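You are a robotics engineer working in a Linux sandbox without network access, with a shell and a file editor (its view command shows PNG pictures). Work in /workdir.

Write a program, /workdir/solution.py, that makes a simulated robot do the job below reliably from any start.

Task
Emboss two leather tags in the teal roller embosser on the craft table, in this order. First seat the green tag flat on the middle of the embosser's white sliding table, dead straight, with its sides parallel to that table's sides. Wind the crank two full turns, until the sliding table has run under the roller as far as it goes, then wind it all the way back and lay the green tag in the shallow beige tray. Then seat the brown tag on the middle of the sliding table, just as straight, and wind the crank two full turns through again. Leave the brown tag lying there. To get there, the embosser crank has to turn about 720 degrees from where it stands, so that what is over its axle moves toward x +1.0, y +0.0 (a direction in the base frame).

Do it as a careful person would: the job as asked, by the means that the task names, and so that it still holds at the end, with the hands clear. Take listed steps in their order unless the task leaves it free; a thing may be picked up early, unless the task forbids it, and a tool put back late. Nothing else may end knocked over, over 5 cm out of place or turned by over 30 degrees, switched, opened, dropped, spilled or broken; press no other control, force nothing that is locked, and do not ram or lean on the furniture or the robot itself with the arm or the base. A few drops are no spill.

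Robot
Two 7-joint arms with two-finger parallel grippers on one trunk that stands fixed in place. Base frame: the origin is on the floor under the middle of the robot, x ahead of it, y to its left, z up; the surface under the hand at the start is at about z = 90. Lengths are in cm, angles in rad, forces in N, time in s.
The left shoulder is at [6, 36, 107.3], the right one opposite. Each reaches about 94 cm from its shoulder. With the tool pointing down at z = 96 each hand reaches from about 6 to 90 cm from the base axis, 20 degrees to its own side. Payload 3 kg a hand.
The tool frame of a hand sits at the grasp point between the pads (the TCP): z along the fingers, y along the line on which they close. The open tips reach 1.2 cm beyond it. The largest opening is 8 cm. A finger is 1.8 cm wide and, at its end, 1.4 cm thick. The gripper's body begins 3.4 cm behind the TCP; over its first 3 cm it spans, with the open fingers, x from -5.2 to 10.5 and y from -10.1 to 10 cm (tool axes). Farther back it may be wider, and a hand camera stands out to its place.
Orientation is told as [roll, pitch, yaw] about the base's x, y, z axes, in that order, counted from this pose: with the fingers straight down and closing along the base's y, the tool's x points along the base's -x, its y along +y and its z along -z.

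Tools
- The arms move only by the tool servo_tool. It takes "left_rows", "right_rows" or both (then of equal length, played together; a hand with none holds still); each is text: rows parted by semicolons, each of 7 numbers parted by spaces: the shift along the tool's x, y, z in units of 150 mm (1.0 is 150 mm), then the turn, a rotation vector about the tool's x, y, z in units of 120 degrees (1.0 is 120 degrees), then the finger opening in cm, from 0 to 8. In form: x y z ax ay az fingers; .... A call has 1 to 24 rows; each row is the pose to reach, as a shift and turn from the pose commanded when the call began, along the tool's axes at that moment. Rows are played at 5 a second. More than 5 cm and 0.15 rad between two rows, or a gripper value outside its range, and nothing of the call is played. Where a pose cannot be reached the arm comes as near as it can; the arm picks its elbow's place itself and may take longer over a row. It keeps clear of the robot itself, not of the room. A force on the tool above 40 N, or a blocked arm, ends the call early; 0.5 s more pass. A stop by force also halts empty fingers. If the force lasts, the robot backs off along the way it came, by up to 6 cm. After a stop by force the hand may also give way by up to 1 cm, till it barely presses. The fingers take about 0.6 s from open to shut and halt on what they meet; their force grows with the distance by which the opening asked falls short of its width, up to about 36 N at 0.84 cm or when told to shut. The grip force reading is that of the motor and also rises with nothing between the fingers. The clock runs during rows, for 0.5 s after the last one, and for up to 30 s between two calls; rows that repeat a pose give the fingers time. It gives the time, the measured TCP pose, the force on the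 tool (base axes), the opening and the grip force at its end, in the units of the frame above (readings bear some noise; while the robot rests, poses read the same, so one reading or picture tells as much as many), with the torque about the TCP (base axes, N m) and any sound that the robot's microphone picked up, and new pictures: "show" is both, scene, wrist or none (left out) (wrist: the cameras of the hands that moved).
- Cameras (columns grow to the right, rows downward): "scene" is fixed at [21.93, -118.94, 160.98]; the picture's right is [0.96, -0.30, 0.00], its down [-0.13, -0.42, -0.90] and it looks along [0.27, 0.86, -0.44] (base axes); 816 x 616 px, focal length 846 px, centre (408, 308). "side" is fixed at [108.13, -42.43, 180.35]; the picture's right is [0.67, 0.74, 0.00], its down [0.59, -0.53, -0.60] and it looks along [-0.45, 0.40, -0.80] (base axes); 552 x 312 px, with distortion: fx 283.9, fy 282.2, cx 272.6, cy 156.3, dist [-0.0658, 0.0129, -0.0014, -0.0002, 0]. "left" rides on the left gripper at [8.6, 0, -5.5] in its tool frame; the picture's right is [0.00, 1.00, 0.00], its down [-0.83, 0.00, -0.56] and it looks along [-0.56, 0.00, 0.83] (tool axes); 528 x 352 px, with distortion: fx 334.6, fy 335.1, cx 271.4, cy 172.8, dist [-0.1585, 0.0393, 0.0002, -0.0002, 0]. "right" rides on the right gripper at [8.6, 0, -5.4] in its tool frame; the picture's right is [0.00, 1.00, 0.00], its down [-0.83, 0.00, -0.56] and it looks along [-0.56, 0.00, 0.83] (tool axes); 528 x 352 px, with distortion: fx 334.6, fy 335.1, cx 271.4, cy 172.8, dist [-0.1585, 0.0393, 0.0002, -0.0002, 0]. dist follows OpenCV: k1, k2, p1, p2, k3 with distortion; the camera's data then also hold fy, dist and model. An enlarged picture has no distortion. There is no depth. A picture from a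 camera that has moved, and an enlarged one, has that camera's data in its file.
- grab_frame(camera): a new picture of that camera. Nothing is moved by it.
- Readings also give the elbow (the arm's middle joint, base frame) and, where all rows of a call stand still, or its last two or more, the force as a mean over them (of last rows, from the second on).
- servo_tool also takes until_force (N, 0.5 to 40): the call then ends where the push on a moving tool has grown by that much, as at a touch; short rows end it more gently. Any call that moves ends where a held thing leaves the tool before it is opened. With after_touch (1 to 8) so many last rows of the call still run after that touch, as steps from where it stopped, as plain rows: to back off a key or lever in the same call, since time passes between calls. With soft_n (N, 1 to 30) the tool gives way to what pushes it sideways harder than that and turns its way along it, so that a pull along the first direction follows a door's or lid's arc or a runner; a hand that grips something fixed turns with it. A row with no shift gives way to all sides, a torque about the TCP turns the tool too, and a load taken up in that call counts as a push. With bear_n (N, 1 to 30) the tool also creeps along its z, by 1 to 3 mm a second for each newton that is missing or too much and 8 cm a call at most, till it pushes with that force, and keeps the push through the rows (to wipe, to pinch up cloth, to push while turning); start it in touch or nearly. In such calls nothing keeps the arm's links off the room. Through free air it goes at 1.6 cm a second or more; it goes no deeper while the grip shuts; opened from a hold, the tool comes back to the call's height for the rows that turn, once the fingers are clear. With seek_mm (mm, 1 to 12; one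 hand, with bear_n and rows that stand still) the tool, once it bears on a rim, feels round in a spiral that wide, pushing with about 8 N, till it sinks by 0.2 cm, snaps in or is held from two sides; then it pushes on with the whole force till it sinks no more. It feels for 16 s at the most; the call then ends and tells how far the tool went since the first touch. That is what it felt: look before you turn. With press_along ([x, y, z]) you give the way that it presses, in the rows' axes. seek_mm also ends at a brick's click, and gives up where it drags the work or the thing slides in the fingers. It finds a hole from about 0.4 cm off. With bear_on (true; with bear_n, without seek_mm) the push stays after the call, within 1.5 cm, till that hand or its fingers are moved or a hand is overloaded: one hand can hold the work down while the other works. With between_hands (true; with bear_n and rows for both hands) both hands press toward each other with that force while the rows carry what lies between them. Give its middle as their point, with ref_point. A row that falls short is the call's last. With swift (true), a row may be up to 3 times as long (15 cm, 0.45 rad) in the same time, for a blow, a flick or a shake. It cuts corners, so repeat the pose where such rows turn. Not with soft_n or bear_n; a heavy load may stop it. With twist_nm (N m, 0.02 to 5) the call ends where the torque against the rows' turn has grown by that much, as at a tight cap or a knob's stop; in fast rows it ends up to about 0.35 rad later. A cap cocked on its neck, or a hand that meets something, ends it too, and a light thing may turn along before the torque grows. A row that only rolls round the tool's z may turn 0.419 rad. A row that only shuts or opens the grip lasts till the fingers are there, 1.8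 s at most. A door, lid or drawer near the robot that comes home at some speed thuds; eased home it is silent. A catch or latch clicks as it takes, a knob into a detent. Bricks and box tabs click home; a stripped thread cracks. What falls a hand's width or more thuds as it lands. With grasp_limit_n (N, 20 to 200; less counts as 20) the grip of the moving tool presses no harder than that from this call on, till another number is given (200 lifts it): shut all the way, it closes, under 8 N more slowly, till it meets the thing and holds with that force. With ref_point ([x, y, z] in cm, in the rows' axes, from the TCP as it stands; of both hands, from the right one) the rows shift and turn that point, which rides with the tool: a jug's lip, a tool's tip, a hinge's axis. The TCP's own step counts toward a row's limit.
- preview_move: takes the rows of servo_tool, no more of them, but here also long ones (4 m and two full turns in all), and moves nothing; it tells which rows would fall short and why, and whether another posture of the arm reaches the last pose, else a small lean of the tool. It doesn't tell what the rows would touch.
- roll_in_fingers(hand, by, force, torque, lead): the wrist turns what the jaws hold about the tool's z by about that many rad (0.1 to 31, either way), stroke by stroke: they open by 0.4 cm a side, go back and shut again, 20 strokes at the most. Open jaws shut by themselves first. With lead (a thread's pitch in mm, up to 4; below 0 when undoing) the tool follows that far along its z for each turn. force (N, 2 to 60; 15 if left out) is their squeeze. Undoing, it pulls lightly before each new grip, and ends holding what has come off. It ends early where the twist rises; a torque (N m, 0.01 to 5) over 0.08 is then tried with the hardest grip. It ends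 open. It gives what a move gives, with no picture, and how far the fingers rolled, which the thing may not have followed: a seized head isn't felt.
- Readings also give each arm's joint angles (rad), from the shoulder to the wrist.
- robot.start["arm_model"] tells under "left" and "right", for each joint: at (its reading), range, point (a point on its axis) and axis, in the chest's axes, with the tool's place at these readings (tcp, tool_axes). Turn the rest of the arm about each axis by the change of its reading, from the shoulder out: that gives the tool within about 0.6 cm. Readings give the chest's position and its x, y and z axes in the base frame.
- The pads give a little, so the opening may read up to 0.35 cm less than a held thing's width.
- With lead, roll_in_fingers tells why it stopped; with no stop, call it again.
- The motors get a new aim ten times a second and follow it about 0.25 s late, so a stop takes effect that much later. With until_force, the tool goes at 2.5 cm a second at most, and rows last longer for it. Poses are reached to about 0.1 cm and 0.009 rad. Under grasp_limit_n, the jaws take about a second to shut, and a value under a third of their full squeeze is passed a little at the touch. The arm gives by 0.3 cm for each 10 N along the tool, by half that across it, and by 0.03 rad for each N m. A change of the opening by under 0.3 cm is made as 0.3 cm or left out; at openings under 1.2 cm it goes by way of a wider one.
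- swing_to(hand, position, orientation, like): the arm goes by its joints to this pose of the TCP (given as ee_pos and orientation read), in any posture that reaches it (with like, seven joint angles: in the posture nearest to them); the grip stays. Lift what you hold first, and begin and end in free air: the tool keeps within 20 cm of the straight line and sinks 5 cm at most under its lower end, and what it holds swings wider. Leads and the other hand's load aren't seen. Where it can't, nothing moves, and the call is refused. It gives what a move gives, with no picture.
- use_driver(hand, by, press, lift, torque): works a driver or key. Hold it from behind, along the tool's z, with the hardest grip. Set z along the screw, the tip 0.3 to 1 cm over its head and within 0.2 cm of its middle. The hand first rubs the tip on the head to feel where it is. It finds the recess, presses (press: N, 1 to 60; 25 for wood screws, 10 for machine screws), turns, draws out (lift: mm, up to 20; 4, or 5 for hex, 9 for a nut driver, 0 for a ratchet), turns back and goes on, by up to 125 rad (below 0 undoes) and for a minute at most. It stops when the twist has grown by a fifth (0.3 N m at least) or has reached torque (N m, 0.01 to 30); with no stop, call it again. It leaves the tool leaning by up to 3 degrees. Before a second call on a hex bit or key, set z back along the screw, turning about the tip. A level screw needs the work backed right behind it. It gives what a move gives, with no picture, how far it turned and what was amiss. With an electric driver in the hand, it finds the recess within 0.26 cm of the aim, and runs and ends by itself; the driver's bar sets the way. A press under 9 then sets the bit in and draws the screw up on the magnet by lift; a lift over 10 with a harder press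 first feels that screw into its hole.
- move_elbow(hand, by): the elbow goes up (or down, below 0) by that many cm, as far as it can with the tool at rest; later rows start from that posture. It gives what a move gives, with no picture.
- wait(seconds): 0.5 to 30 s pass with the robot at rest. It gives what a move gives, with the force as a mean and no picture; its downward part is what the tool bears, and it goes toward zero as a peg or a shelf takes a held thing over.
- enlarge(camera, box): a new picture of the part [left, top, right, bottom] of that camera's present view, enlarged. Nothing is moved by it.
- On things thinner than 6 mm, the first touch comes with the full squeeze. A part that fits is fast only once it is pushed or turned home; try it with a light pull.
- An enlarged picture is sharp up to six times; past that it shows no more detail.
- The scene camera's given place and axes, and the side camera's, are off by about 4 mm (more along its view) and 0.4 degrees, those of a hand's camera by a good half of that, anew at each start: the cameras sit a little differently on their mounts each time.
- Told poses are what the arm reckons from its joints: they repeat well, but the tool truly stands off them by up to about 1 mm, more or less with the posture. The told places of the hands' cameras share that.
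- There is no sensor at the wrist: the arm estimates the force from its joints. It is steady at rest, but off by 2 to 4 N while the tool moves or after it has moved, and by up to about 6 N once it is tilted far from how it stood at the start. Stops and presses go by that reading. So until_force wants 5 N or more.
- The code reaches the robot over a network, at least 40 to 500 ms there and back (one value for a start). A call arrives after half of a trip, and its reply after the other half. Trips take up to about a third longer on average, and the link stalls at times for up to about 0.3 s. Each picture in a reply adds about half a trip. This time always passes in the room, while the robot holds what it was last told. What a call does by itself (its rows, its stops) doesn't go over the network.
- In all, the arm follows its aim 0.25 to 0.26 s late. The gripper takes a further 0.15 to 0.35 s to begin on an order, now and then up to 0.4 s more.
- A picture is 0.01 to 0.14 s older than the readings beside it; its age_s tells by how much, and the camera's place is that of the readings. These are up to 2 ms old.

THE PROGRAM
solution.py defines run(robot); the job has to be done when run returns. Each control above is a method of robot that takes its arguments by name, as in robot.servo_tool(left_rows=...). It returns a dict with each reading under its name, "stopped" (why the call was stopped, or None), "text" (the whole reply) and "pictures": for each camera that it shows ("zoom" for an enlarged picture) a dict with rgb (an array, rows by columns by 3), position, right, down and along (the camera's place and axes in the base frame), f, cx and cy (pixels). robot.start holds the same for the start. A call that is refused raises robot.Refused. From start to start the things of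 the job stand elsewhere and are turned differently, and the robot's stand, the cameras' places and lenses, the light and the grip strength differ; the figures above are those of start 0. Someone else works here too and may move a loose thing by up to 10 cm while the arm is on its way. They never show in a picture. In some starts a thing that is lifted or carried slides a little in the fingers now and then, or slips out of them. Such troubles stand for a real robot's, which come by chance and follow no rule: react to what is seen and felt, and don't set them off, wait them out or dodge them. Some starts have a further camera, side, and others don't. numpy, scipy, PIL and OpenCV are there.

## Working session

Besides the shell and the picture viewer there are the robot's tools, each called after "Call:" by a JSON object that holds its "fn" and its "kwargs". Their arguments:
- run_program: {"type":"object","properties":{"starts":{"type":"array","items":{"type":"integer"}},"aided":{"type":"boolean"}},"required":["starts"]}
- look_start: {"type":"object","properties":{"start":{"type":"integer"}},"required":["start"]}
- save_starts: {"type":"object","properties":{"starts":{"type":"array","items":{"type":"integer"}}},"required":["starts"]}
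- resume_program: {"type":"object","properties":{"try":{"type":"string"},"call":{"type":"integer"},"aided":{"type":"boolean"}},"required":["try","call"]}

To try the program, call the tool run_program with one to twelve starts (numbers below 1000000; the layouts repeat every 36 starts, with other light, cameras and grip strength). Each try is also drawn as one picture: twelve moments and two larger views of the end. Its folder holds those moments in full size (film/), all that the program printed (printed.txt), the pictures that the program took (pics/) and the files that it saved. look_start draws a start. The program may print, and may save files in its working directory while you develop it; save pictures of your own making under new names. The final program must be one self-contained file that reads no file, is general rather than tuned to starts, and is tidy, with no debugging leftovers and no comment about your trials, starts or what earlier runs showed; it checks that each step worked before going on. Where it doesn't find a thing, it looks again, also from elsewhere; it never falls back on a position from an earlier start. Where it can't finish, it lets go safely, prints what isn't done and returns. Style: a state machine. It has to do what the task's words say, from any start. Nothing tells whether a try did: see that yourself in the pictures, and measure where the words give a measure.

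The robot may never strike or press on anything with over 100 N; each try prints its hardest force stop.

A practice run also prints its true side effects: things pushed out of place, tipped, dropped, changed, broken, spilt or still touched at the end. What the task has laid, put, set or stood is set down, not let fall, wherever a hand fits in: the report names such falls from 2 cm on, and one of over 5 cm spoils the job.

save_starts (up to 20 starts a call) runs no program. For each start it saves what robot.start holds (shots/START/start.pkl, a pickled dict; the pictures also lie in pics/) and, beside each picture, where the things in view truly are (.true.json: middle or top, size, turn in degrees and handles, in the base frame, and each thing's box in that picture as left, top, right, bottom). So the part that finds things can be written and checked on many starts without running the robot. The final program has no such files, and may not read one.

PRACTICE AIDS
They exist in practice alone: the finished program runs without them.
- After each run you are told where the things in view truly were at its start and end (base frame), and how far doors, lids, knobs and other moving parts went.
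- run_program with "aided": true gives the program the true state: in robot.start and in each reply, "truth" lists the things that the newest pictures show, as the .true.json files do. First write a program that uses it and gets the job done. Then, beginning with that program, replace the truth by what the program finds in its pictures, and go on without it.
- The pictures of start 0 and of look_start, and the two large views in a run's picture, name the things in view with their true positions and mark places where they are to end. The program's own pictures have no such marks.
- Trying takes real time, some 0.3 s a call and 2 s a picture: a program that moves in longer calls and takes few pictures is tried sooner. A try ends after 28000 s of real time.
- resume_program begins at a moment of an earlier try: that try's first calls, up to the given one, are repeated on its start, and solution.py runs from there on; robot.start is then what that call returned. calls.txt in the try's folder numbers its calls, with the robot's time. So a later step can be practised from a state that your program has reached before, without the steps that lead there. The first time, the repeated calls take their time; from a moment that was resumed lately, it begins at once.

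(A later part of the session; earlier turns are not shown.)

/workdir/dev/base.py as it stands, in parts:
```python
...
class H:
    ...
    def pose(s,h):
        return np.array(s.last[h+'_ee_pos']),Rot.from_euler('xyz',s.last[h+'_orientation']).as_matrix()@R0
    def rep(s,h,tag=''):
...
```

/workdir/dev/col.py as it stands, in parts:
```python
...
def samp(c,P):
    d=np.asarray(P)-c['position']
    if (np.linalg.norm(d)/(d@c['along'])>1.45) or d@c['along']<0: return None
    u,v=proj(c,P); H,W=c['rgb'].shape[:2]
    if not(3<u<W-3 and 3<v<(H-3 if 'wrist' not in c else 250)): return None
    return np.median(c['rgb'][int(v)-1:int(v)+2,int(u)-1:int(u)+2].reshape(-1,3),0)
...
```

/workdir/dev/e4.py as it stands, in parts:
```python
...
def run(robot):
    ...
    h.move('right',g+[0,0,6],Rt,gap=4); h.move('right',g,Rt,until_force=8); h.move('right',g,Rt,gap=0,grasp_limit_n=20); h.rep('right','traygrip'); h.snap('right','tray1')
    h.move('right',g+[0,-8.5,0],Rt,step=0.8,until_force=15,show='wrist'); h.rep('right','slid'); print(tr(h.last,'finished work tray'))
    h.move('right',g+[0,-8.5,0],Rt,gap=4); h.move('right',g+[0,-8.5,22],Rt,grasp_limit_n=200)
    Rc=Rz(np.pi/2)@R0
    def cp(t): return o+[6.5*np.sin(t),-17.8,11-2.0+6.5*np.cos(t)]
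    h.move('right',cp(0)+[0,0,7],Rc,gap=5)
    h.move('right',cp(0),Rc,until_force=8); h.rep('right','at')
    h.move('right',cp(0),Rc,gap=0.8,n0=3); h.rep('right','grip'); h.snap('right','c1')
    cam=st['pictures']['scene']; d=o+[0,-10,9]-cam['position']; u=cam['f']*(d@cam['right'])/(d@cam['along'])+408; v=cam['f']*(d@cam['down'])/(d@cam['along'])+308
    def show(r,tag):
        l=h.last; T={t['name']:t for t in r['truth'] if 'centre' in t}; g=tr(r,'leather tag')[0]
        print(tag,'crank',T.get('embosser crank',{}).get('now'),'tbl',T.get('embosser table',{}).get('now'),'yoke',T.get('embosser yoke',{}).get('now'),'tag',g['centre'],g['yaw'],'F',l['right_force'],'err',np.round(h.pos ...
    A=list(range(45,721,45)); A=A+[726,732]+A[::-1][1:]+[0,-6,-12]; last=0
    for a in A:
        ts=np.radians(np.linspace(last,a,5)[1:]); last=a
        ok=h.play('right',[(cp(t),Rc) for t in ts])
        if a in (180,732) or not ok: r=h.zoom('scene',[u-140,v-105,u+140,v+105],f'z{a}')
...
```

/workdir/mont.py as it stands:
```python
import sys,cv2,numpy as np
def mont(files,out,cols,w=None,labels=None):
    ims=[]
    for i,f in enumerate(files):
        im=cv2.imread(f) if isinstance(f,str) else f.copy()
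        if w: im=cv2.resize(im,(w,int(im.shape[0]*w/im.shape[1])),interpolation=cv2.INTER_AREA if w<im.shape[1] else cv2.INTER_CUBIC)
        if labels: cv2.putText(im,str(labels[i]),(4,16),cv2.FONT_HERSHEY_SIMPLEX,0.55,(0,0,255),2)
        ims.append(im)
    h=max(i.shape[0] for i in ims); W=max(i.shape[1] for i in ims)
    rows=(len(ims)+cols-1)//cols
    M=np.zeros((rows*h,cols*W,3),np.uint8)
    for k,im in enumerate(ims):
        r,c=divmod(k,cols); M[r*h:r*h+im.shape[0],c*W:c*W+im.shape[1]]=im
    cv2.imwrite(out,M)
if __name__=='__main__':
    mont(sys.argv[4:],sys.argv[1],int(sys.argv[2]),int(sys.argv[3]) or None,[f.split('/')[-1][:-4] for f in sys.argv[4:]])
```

```bash
cd /workdir; python - <<'E'
import pickle,cv2,numpy as np,sys
sys.path.insert(0,'dev')
from vis import *
from mont import mont
d=pickle.load(open('runs/003_start0/shots.pkl','rb'))
ims=[cv2.resize(d[k][0]['rgb'][:,:,::-1],None,fx=1.5,fy=1.5,interpolation=cv2.INTER_CUBIC) for k in('l_top','l_top2','l_top3')]
d=pickle.load(open('runs/004_start11/shots.pkl','rb'))
ims.append(cv2.resize(d['grip'][0]['rgb'][:,:,::-1],None,fx=1.5,fy=1.5,interpolation=cv2.INTER_CUBIC))
mont(ims,'v/a.png',2)
E
```

```text
(no output)
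```

View /workdir/v/a.png

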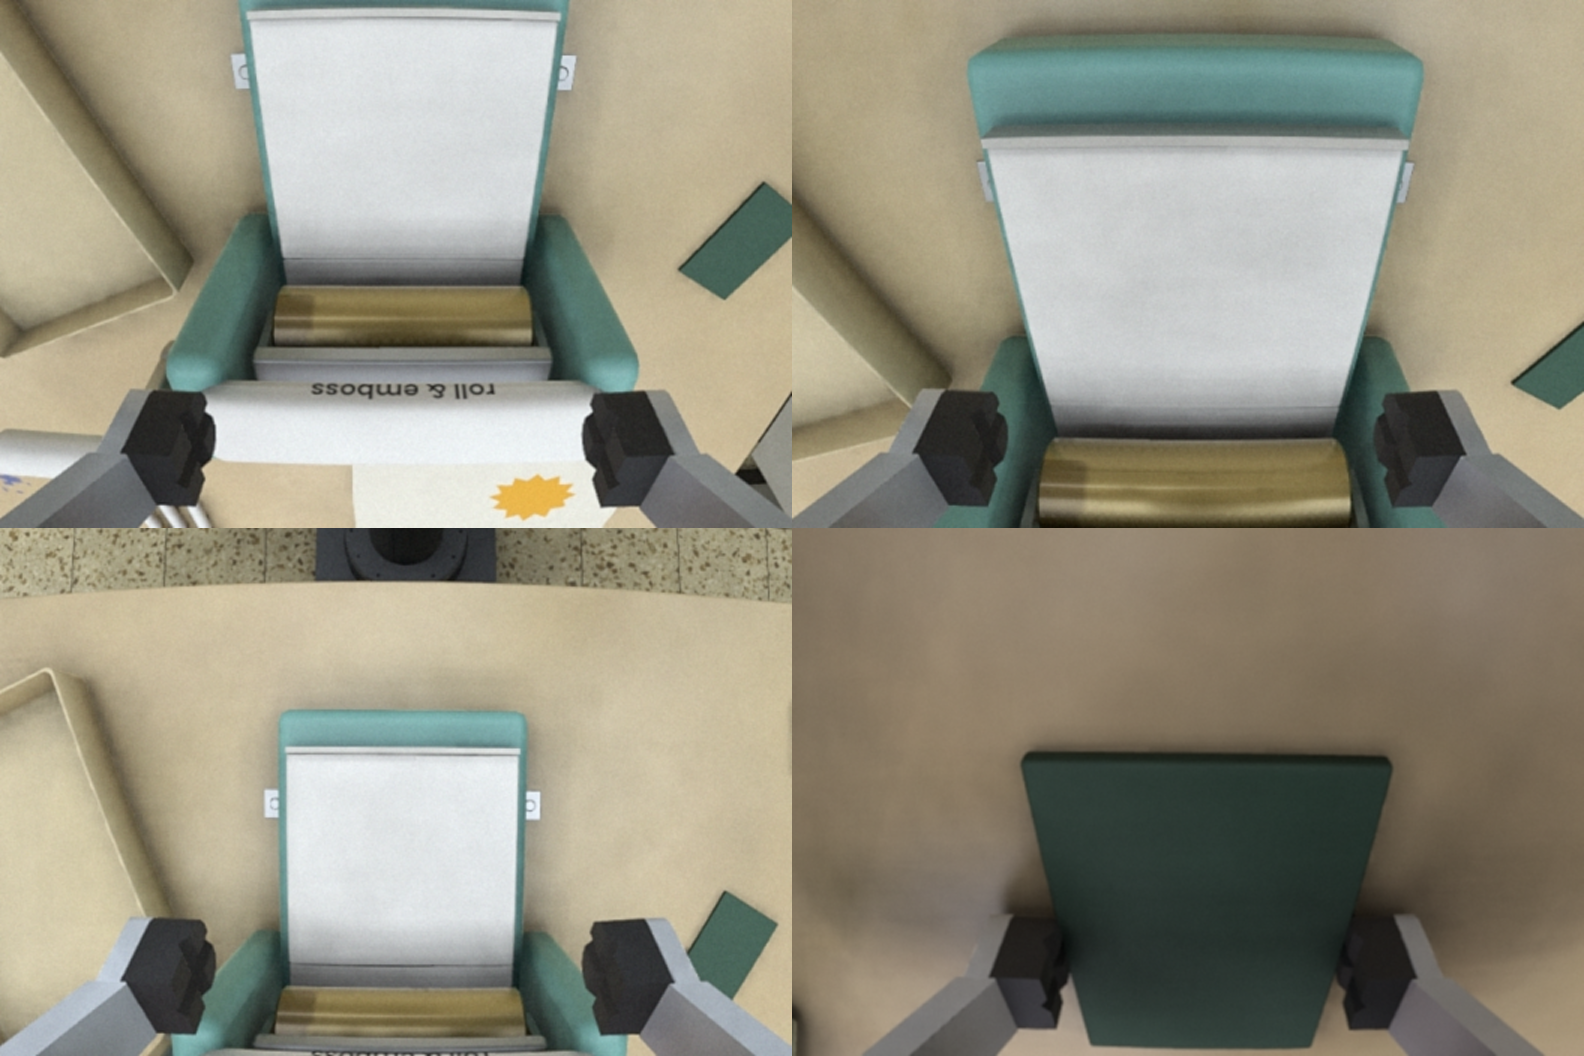

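```bash
cd /workdir; mkdir -p src; cat > src/10_geometry.py <<'E'
"""Emboss two leather tags in the roller embosser.

Lengths are in cm and angles in rad.  A hand pose is (x, y, z, roll, pitch, yaw), as the robot
tells it.  The embosser's own frame lies on the table under the roller: u along the feed, v to
its left, and heights from the table top.
"""
import itertools
from collections import Counter, namedtuple

import cv2
import numpy as np
from scipy.spatial.transform import Rotation

# The things of the job
TABLE = 90.0
TAG = np.array([9.0, 6.0, 0.4])
TRAY = np.array([26.0, 20.0, 4.0])
TRAY_SHEET = 0.3
BED, PLATE = 4.0, 5.0
PLATE_REAR, PLATE_FRONT, PLATE_SIDE = -17.4, 4.0, 7.5
SEAT = -11.5
TRAVEL, FULL_WIND = 16.0, 4 * np.pi
AXLE, CRANK_ARM, HANDLE_RADIUS = 11.0, 6.5, 1.1
HANDLE_ROOT, HANDLE_END = -13.2, -20.3

# The robot
TOOL_DOWN = np.diag([-1.0, 1.0, -1.0])
OPEN = 8.0
TIP, FINGER_HALF = 1.2, 0.9
LENS = np.array([8.6, 0.0, -5.5])
UP = np.array([0.0, 0.0, 1.0])


# ---------------------------------------------------------------- geometry

def wrap(angle, period=2 * np.pi):
    return (angle + period / 2) % period - period / 2


def unit(vectors):
    return vectors / np.maximum(np.linalg.norm(vectors, axis=-1, keepdims=True), 1e-9)


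def heading(yaw):
    return np.array([np.cos(yaw), np.sin(yaw), 0.0])


def grid(*axes):
    return np.array(list(itertools.product(*axes)), float)


def span(low, high, step):
    return np.linspace(low, high, max(int(np.ceil(abs(high - low) / step)), 1) + 1)


def tool_axes(poses):
    return Rotation.from_euler("xyz", np.asarray(poses)[..., 3:]).as_matrix() @ TOOL_DOWN


def raised(pose, by):
    return pose + np.array([0, 0, by, 0, 0, 0.0])


class Frame:
    """Where a thing stands: its origin and its axes in the base frame."""

    def __init__(self, origin, yaw, roll=0.0, pitch=0.0):
        self.origin = np.array(origin, float)
        self.yaw, self.roll, self.pitch = yaw, roll, pitch
        self.axes = Rotation.from_euler("xyz", [roll, pitch, yaw]).as_matrix()

    def world(self, points):
        return np.asarray(points, float) @ self.axes.T + self.origin

    def local(self, points):
        return (np.asarray(points, float) - self.origin) @ self.axes

    def moved(self, dx=0.0, dy=0.0, dyaw=0.0, dz=0.0, droll=0.0, dpitch=0.0):
        return Frame(self.origin + [dx, dy, dz], self.yaw + dyaw, self.roll + droll, self.pitch + dpitch)

    @property
    def tilt(self):
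        return float(np.arccos(min(self.axes[2, 2], 1.0)))


class Box:
    """A block in a frame, given by its ranges along the frame's three axes."""

    def __init__(self, frame, *ranges):
        self.frame = frame
        self.low, self.high = np.array(ranges, float).T

    def corners(self):
        return self.frame.world(grid(*zip(self.low, self.high)))

    def distance(self, points):
        """Signed distance of points from the block: below zero inside."""
        local = self.frame.local(points)
        beyond = np.maximum(self.low - local, local - self.high)
        return np.linalg.norm(np.maximum(beyond, 0), axis=-1) + np.minimum(beyond.max(-1), 0)

    def hides(self, eye, points):
        """Which points lie behind the block, as seen from the eye."""
        start = self.frame.local(eye)
        ray = self.frame.local(points) - start
        ray = np.where(np.abs(ray) < 1e-9, 1e-9, ray)
        one, two = (self.low - start) / ray, (self.high - start) / ray
        enter, leave = np.minimum(one, two).max(-1), np.maximum(one, two).min(-1)
        return (enter < leave) & (leave > 0) & (enter < 1)

E
cat > src/20_view.py <<'E'

# ---------------------------------------------------------------- pictures

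class View:
    """One picture with its camera and the colour channels that the finders use."""

    def __init__(self, picture, blockers=(), shift=(0.0, 0.0, 0.0)):
        self.eye = np.array(picture["position"], float) + shift
        self.axes = np.array([picture[name] for name in ("right", "down", "along")], float)
        self.focal = np.array([picture["f"], picture.get("fy", picture["f"])])
        self.centre = np.array([picture["cx"], picture["cy"]]) - 0.5
        self.dist = np.array(picture.get("dist", np.zeros(5)), float)
        self.blockers = list(blockers)
        rgb = np.asarray(picture["rgb"], np.float32)
        self.size = np.array(rgb.shape[1::-1])
        self.red, self.green, self.blue = cv2.split(cv2.GaussianBlur(rgb, (0, 0), 0.7))
        self.light = (self.red + self.green + self.blue) / 3
        self.warm = np.log((self.red + 4) / (self.green + 4))
        self.cool = np.log((self.blue + 4) / (self.green + 4))

    def project(self, points):
        """Pixels of points, and which of them fall inside the picture."""
        seen = (np.asarray(points, float) - self.eye) @ self.axes.T
        x, y = np.moveaxis(seen[..., :2] / np.maximum(seen[..., 2:], 0.1), -1, 0)
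        k1, k2, p1, p2, k3 = self.dist
        r2 = x * x + y * y
        gain = 1 + r2 * (k1 + r2 * (k2 + r2 * k3))
        bent = np.stack([x * gain + 2 * p1 * x * y + p2 * (r2 + 2 * x * x),
                         y * gain + 2 * p2 * x * y + p1 * (r2 + 2 * y * y)], -1)
        pixels = np.clip(bent * self.focal + self.centre, -1e4, 1e4)
        inside = (seen[..., 2] > 1) & (r2 < 2.5) & np.all((pixels >= 1) & (pixels <= self.size - 2), -1)
        return pixels, inside

    def visible(self, points, boxes=()):
        shown = self.project(points)[1]
        for box in [*self.blockers, *boxes]:
            shown[shown] = ~box.hides(self.eye, points[shown])
        return shown

    def on_plane(self, pixels, z):
        """Where the rays through pixels meet the level plane at height z."""
        matrix = np.array([[self.focal[0], 0, self.centre[0]], [0, self.focal[1], self.centre[1]], [0, 0, 1]])
        flat = cv2.undistortPoints(np.asarray(pixels, float).reshape(-1, 1, 2), matrix, self.dist)[:, 0]
        rays = np.c_[flat, np.ones(len(flat))] @ self.axes
        return self.eye + rays * ((z - self.eye[2]) / np.minimum(rays[:, 2:], -1e-3))


def sample(channel, pixels):
    return cv2.remap(channel, pixels.astype(np.float32), None, cv2.INTER_LINEAR, borderMode=cv2.BORDER_REPLICATE)


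# An outline: points on a thing's edges, the edges' directions, and the way from dark to bright.
Outline = namedtuple("Outline", "points along bright")
Fit = namedtuple("Fit", "change support scatter count")


def outline(segments, step):
    parts = []
    for start, end, bright in segments:
        start, end = np.array(start, float), np.array(end, float)
        length = np.linalg.norm(end - start)
        points = start + span(0, 1, step / length)[:, None] * (end - start)
        parts.append([points, *(np.tile(row, (len(points), 1)) for row in ((end - start) / length, bright))])
    return Outline(*(np.vstack(column).astype(float) for column in zip(*parts)))


def edge_normals(view, frame, edges):
    """Pixels of an outline's points, and the picture directions across it from dark to bright."""
    pixels, ahead, bright = (view.project(frame.world(edges.points + 0.05 * step))[0]
                             for step in (0, edges.along, edges.bright))
    normals = unit(ahead - pixels)[:, ::-1] * [1, -1]
    return pixels, normals * np.where(np.sum(normals * (bright - pixels), 1) < 0, -1, 1)[:, None]


def trace_edges(channel, pixels, normals, reach):
    """The steepest rise of the channel across each edge point: its pixel and its steepness."""
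    offsets = np.arange(-reach - 1, reach + 1.01, 0.5)
    profile = sample(channel, pixels[:, None] + normals[:, None] * offsets[:, None])
    slope, offsets = profile[:, 2:] - profile[:, :-2], offsets[1:-1]
    peak = np.argmax((slope * np.exp(-0.5 * (offsets / reach) ** 2))[:, 1:-1], 1) + 1
    before, top, after = (slope[np.arange(len(peak)), peak + k] for k in (-1, 0, 1))
    fine = np.clip(0.5 * (after - before) / np.maximum(2 * top - before - after, 1e-6), -1, 1)
    return pixels + normals * (offsets[peak] + 0.5 * fine)[:, None], top


def fit_edges(view, channel, edges, place, unknowns, reaches, boxes=()):
    """Fits an outline to a picture.  place(change) gives the outline's frame.

    The fit tells the change, the share of the visible outline that lies on an edge of the
    picture, the scatter about it in pixels and the number of visible points."""
    change = np.zeros(unknowns)
    for reach in reaches:
        frame = place(change)
        shown = view.visible(frame.world(edges.points), boxes)
        if shown.sum() < 12:
            return Fit(change, 0.0, np.inf, int(shown.sum()))
        part = Outline(*(column[shown] for column in edges))
        pixels, normals = edge_normals(view, frame, part)
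        targets, steepness = trace_edges(channel, pixels, normals, reach)

        def misses(trial):
            return np.sum((view.project(place(trial).world(part.points))[0] - targets) * normals, 1)

        miss = misses(change)
        slopes = np.stack([(misses(change + 1e-4 * axis) - miss) / 1e-4 for axis in np.eye(unknowns)], 1)
        trust = np.clip((steepness - 1.5) / 4, 0, 1)
        step = np.zeros(unknowns)
        for scale in (reach, reach / 2, reach / 4, reach / 4):
            weights = trust / (1 + ((miss + slopes @ step) / scale) ** 2)
            normal = slopes.T @ (slopes * weights[:, None])
            step = -np.linalg.solve(normal + 5 * np.eye(unknowns), slopes.T @ (weights * miss))
        change = change + step
    miss = misses(change)
    good = (np.abs(miss) < 1.3) & (trust > 0.4)
    return Fit(change, float(good.mean()), float(np.sqrt(np.mean(np.minimum(miss ** 2, 4)))), len(miss))

E
cat > dev/padfit.py <<'E'
import sys,pickle,time
exec(open('/workdir/src/10_geometry.py').read()); exec(open('/workdir/src/20_view.py').read())
def pads(z0,z1,y1,hx=0.88,g=4.0):
    seg=[]
    for s in(1,-1):
        seg+=[((hx,s*(g+.35),z1),(hx,s*(g+y1-.1),z1),(0,0,1)),
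              ((hx,s*(g+y1),z0+.15),(hx,s*(g+y1),z1-.15),(0,s,0)),
              ((hx-.1,s*(g+y1),z0),(-hx+.1,s*(g+y1),z0),(0,s,0)),
              ((-hx,s*(g+.35),z0),(-hx,s*(g+y1-.1),z0),(-1,0,0))]
    return outline(seg,0.08)
D=[]
for s in range(36):
    d=pickle.load(open(f'/workdir/shots/{s}/start.pkl','rb'))
    for h in('left','right'): D.append((s,h,View(d['pictures'][h]),np.r_[d[h+'_ee_pos'],d[h+'_orientation']]))
def toolframe(pose,shift=(0,0,0)):
    f=Frame(pose[:3],0); f.axes=tool_axes(pose); f.origin=f.world(shift); return f
def calib(v,pose,E):
    f=toolframe(pose); px,n=edge_normals(v,f,E); ch=np.log(v.light+10)
    S=grid(*[span(-.8,.8,.1)]*3)
    P=v.project(f.world(E.points[None,::2]+S[:,None]))[0]; n=n[::2]
    sc=np.clip(sample(ch,P+2.5*n)-sample(ch,P-2.5*n),-.4,.4).mean(1)
    s0=S[sc.argmax()]
    F=fit_edges(v,v.light,E,lambda c:toolframe(pose,s0+c),3,(3,2,2))
    return s0+F.change,F,sc.max()
if __name__=='__main__':
    from scipy.optimize import minimize
    p=np.array([-0.75,1.05,1.0,0.88])
    for it in range(4):
        E=pads(*p); R=[calib(v,pose,E) for s,h,v,pose in D]
        S=np.array([r[0] for r in R]); print(p,S.mean(0),S.std(0),np.mean([r[1].support for r in R]),np.mean([r[1].scatter for r in R]))
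        T=[]
        for (s,h,v,pose),r in zip(D,R):
            px,n=edge_normals(v,toolframe(pose,r[0]),E); t,st=trace_edges(v.light,px,n,4); T.append((t,n,st,v.project(toolframe(pose,r[0]).world(E.points))[1]))
        base=E.points.copy(); p0=p.copy()
        def pts(q):
            P=base.copy(); P[:,0]*=q[3]/p0[3]; P[:,2]=q[0]+(P[:,2]-p0[0])*(q[1]-q[0])/(p0[1]-p0[0]); P[:,1]+=np.sign(P[:,1])*(q[2]-p0[2]); return P
        from scipy.optimize import least_squares
        def res(x):
            q=x[:4]; sh=x[4:].reshape(-1,3); P=pts(q); o=[]
            for (s,h,v,pose),t,d in zip(D,T,sh):
                f=toolframe(pose,d); o.append(np.sum((v.project(f.world(P))[0]-t[0])*t[1],1)[::3]*(t[2]>4)[::3]*t[3][::3])
            return np.r_[np.concatenate(o),sh.ravel()*0.3]
        r=least_squares(res,np.r_[p,S.ravel()],loss='soft_l1',max_nfev=6); p=r.x[:4]
    print(p)
    for (s,h,v,pose),r in zip(D,R): 
        if r[1].support<0.8: print(s,h,r[0].round(2),r[1],r[2])
E
time python dev/padfit.py
```

```text
[-0.75  1.05  1.    0.88] [-0.08001896  0.00562981  0.34229771] [0.18588095 0.15869667 0.25138776] 0.6719352945856705 1.027267435797758
[-0.79618357  0.97973496  0.9406617   0.97215692] [-0.07667798  0.00559001  0.33032439] [0.18356336 0.15704377 0.24835039] 0.7766346376558723 0.8050402269379646
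[-0.52441874  1.24232161  0.88499366  0.96216967] [0.01993765 0.0054978  0.00183675] [0.18165874 0.15534698 0.24563354] 0.7892820789477749 0.7848832194063745
[-0.52583109  1.26607444  0.88625047  0.959892  ] [0.01979446 0.00543719 0.00423503] [0.18197578 0.15543808 0.24562991] 0.7857709496278574 0.7886232655162462
[-0.52540301  1.28326884  0.88646851  0.95942486]
0 left [ 0.17 -0.19  0.02] Fit(change=array([0.06558974, 0.00963764, 0.01626979]), support=0.7719298245614035, scatter=0.6705913634051003, count=114) 0.3071222
0 right [-0.    0.02  0.11] Fit(change=array([0.09973166, 0.02372982, 0.01489931]), support=0.7280701754385965, scatter=0.8985629323278571, count=114) 0.3043795
1 left [ 0.33  0.29 -0.3 ] Fit(change=array([ 0.02926761, -0.00910518, -0.00339931]), support=0.7982456140350878, scatter=0.8605915612074052, count=114) 0.31280783
1 right [ 0.15 -0.01 -0.06] Fit(change=array([ 0.05426586, -0.01146405,  0.04013577]), support=0.7719298245614035, scatter=0.7017206378313546, count=114) 0.3198424
3 right [-0.32 -0.23 -0.05] Fit(change=array([-0.02444479, -0.03176249,  0.04928074]), support=0.7982456140350878, scatter=0.6522466663117307, count=114) 0.32441318
4 left [-0.03 -0.22  0.19] Fit(change=array([ 0.07372486, -0.01952061, -0.01483205]), support=0.7543859649122807, scatter=0.9025811959026981, count=114) 0.3144267
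4 right [ 0.26  0.01 -0.37] Fit(change=array([0.06307004, 0.00974337, 0.02678888]), support=0.7631578947368421, scatter=0.8279472410387252, count=114) 0.31535745
6 left [-0.06  0.06  0.09] Fit(change=array([ 0.03682914, -0.04394983, -0.01055019]), support=0.7543859649122807, scatter=0.861143296780995, count=114) 0.30619887
6 right [-0.18 -0.02  0.22] Fit(change=array([ 0.11779675, -0.01506342,  0.02473186]), support=0.7456140350877193, scatter=0.8198487100637459, count=114) 0.33110586
7 left [-0.32 -0.26  0.5 ] Fit(change=array([ 0.07805816,  0.03582909, -0.00480141]), support=0.7368421052631579, scatter=0.8889762429943702, count=114) 0.3135705
7 right [-0.05 -0.    0.39] Fit(change=array([ 0.15144031, -0.00297649, -0.00993636]), support=0.7368421052631579, scatter=0.8546402470182356, count=114) 0.3351167
9 left [ 0.07 -0.17  0.16] Fit(change=array([ 0.0743541 ,  0.02611574, -0.03876699]), support=0.7807017543859649, scatter=0.8707141066228495, count=114) 0.3092406
9 right [ 0.2   0.2  -0.14] Fit(change=array([ 0.00375107, -0.00477103,  0.05743784]), support=0.7456140350877193, scatter=0.7426419453736345, count=114) 0.31880713
10 right [ 0.31 -0.02 -0.07] Fit(change=array([-0.08628174, -0.02112373,  0.03474888]), support=0.7280701754385965, scatter=0.8652635459549787, count=114) 0.327755
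11 left [-0.01  0.09  0.29] Fit(change=array([ 0.09352228, -0.0128845 , -0.0077043 ]), support=0.7807017543859649, scatter=0.9457506288544276, count=114) 0.32387006
11 right [-0.14 -0.02  0.52] Fit(change=array([ 0.06425924, -0.02447452,  0.01859727]), support=0.7368421052631579, scatter=0.9354996421513042, count=114) 0.30812097
14 left [-0.02 -0.05  0.19] Fit(change=array([ 0.08129119, -0.04984357, -0.01446415]), support=0.7631578947368421, scatter=0.7986809686178306, count=114) 0.3172961
14 right [ 0.07 -0.17  0.02] Fit(change=array([0.06741833, 0.02979356, 0.01975077]), support=0.7719298245614035, scatter=0.6686511172593586, count=114) 0.32147336
15 left [-0.23  0.05  0.22] Fit(change=array([0.06576732, 0.05091585, 0.01584764]), support=0.7543859649122807, scatter=0.7081278355430822, count=114) 0.31549525
15 right [ 0.03  0.   -0.33] Fit(change=array([ 0.13200878,  0.00164399, -0.02641346]), support=0.7719298245614035, scatter=0.6962654219580153, count=114) 0.32172015
16 left [0.08 0.04 0.3 ] Fit(change=array([ 0.07745101,  0.03700287, -0.00437104]), support=0.7894736842105263, scatter=0.6540326975747627, count=114) 0.33663553
17 left [ 0.16 -0.05  0.18] Fit(change=array([ 0.06220118,  0.05446638, -0.01585687]), support=0.7631578947368421, scatter=0.952063136954195, count=114) 0.30500823
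18 right [ 0.37 -0.33 -0.27] Fit(change=array([ 0.07441639, -0.032014  ,  0.0284725 ]), support=0.7982456140350878, scatter=0.8114020759257737, count=114) 0.32212368
19 left [ 0.11 -0.21 -0.19] Fit(change=array([ 0.10895035, -0.00716716,  0.01070878]), support=0.7543859649122807, scatter=0.8126922869402874, count=114) 0.30087036
20 left [-0.18 -0.09  0.04] Fit(change=array([0.01571725, 0.0110456 , 0.0386867 ]), support=0.7807017543859649, scatter=0.9231282731116988, count=114) 0.32152116
20 right [-0.01  0.28  0.34] Fit(change=array([-0.01480342, -0.02467479,  0.04373985]), support=0.7280701754385965, scatter=0.9151031937559811, count=114) 0.30601338
21 left [-0.01  0.16 -0.15] Fit(change=array([-0.00998441, -0.04491997,  0.0513555 ]), support=0.7631578947368421, scatter=0.7820690600613609, count=114) 0.29811746
22 left [ 0.28 -0.14 -0.17] Fit(change=array([ 0.07850376, -0.04138933,  0.03189116]), support=0.7982456140350878, scatter=0.7828753454948233, count=114) 0.31658947
22 right [ 0.35  0.08 -0.36] Fit(change=array([-0.05153764, -0.01961721,  0.04401901]), support=0.7982456140350878, scatter=0.7405413276624906, count=114) 0.3202743
23 left [-0.08  0.07  0.4 ] Fit(change=array([ 0.12006856, -0.02989951,  0.0045954 ]), support=0.7456140350877193, scatter=0.933489087052876, count=114) 0.29429454
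23 right [-0.21 -0.02  0.24] Fit(change=array([ 0.09005686, -0.02417072,  0.0371393 ]), support=0.7280701754385965, scatter=0.9531293153398238, count=114) 0.31427377
24 right [ 0.03 -0.08  0.07] Fit(change=array([ 0.12981428,  0.02154302, -0.03112348]), support=0.7631578947368421, scatter=0.8167055032209221, count=114) 0.31041372
25 right [-0.23 -0.19  0.04] Fit(change=array([0.06512675, 0.0101642 , 0.042179  ]), support=0.7719298245614035, scatter=0.7527554526783489, count=114) 0.31008992
26 left [-0.12 -0.21 -0.12] Fit(change=array([ 0.07591225, -0.00992478, -0.01978005]), support=0.7543859649122807, scatter=0.9008788006249194, count=114) 0.3146809
26 right [-0.07  0.17 -0.25] Fit(change=array([ 0.03116988, -0.034703  ,  0.04526874]), support=0.7543859649122807, scatter=0.822467720242062, count=114) 0.31662044
27 left [ 0.09 -0.02  0.17] Fit(change=array([ 0.08955399, -0.02093082, -0.02664124]), support=0.7894736842105263, scatter=0.7742955806727468, count=114) 0.31398866
27 right [ 0.06 -0.01 -0.1 ] Fit(change=array([ 0.05643804, -0.00528182,  0.00127596]), support=0.7368421052631579, scatter=0.80908995263256, count=114) 0.3160201
28 left [ 0.45  0.05 -0.23] Fit(change=array([ 0.05491549, -0.05470931, -0.03308919]), support=0.7719298245614035, scatter=0.6868973113498176, count=114) 0.30564052
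28 right [ 0.22  0.06 -0.53] Fit(change=array([ 0.02417499,  0.06461198, -0.02623493]), support=0.78125, scatter=0.7775531334025937, count=96) 0.27737865
30 right [ 0.19  0.12 -0.15] Fit(change=array([-0.00564607,  0.02456367,  0.05391232]), support=0.7631578947368421, scatter=0.8602233780185682, count=114) 0.32248497
31 left [ 0.19 -0.19 -0.24] Fit(change=array([-0.01180442,  0.01478926, -0.03562567]), support=0.7719298245614035, scatter=0.9340162205836039, count=114) 0.31468153
31 right [-0.06 -0.08 -0.02] Fit(change=array([ 0.1364488 ,  0.0207901 , -0.02424593]), support=0.7456140350877193, scatter=0.6395639359961245, count=114) 0.31616646
32 left [ 0.18  0.16 -0.28] Fit(change=array([-0.01999047,  0.05576607,  0.01640542]), support=0.7807017543859649, scatter=0.7382352654957366, count=114) 0.30688712
32 right [-0.1   0.01  0.48] Fit(change=array([ 0.10057809,  0.01049076, -0.02133075]), support=0.7280701754385965, scatter=0.8896862873260333, count=114) 0.30610988
33 right [ 0.02  0.16 -0.14] Fit(change=array([ 0.01575997, -0.03780992, -0.03623465]), support=0.7631578947368421, scatter=0.7380091250172022, count=114) 0.3075517
34 right [-0.09 -0.02  0.1 ] Fit(change=array([ 0.11482978, -0.02231272, -0.00107188]), support=0.7456140350877193, scatter=0.8793076517789417, count=114) 0.31728822
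35 right [-0.1  -0.01 -0.05] Fit(change=array([ 0.10389881, -0.01260536, -0.05330504]), support=0.7807017543859649, scatter=0.7403618578183604, count=114) 0.31982043
real	0m37.034s
user	0m39.146s
sys	0m1.857s
```

```bash
cd /workdir; cat > /tmp/o.py <<'E'
import sys; sys.path.insert(0,'dev'); sys.path.insert(0,'.')
from padfit import *
from mont import mont
E=pads(-0.525,1.27,0.886,0.96); ims=[]
for i in(0,7,16,43):
    s,h,v,pose=D[i]; sh,F,_=calib(v,pose,E); px=v.project(toolframe(pose,sh).world(E.points))[0]
    im=cv2.resize(np.dstack([v.blue,v.green,v.red])[235:352,50:170].astype(np.uint8),None,fx=5,fy=5,interpolation=cv2.INTER_CUBIC)
    im=np.clip((im/255.)**0.6*255,0,255).astype(np.uint8)
    for p in px: cv2.circle(im,tuple(np.round((p-[50,235]+.5)*5-.5).astype(int)),1,(0,0,255),-1)
    ims.append(im)
mont(ims,'v/a.png',2)
E
python /tmp/o.py
```

```text
(no output)
```

View /workdir/v/a.png

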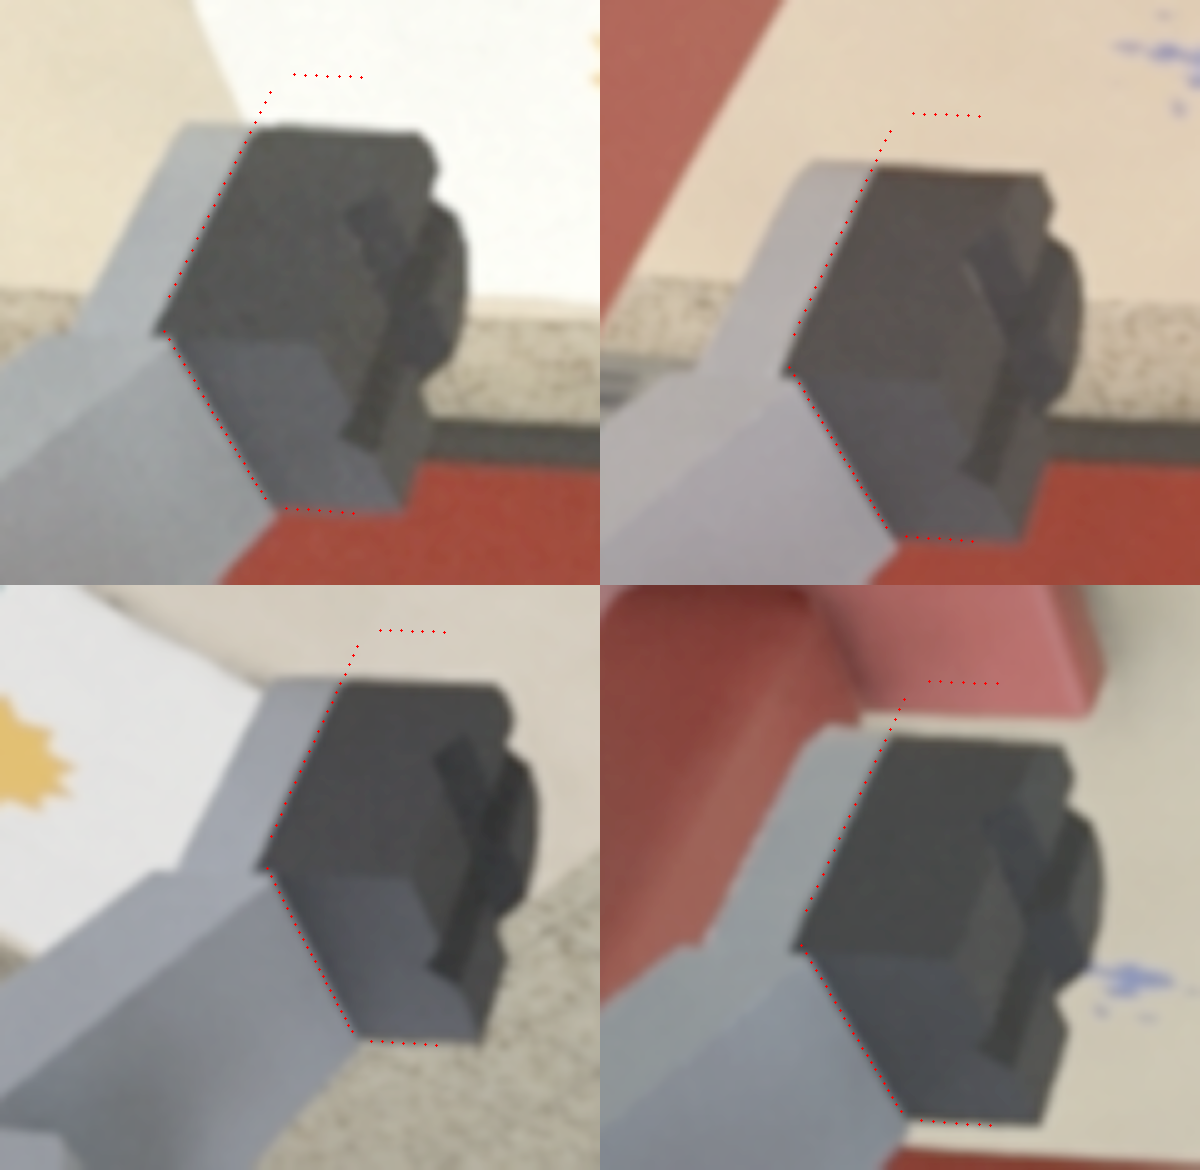

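```bash
cd /workdir; sed -i 's/p=np.array(\[-0.75,1.05,1.0,0.88\])/p=np.array([-0.525,0.93,0.886,0.96])/; s/if r\[1\].support<0.8: print/if r[1].support<0.85: print/' dev/padfit.py; python dev/padfit.py | cut -c1-170 | head -30
```

```text
[-0.525  0.93   0.886  0.96 ] [0.01287661 0.00571336 0.00042538] [0.18273462 0.15559668 0.2455954 ] 0.8717209279890255 0.6877170711864568
[-0.52227802  0.86858838  0.88554648  0.97059564] [0.01434988 0.00532003 0.00089233] [0.18268649 0.15545081 0.24498847] 0.9419271993233786 0.4985525480237296
[-0.52095865  0.86986595  0.88672227  0.96859637] [0.01426981 0.00535371 0.00056901] [0.18276296 0.15545359 0.24508238] 0.9411340936195588 0.4928263570650008
[-0.52100691  0.87000294  0.8867023   0.96852164] [0.01435919 0.00534222 0.00056729] [0.18275048 0.15545662 0.24508856] 0.9412888475291576 0.4933559515253792
[-0.52090817  0.86982619  0.88680113  0.96853649]
```

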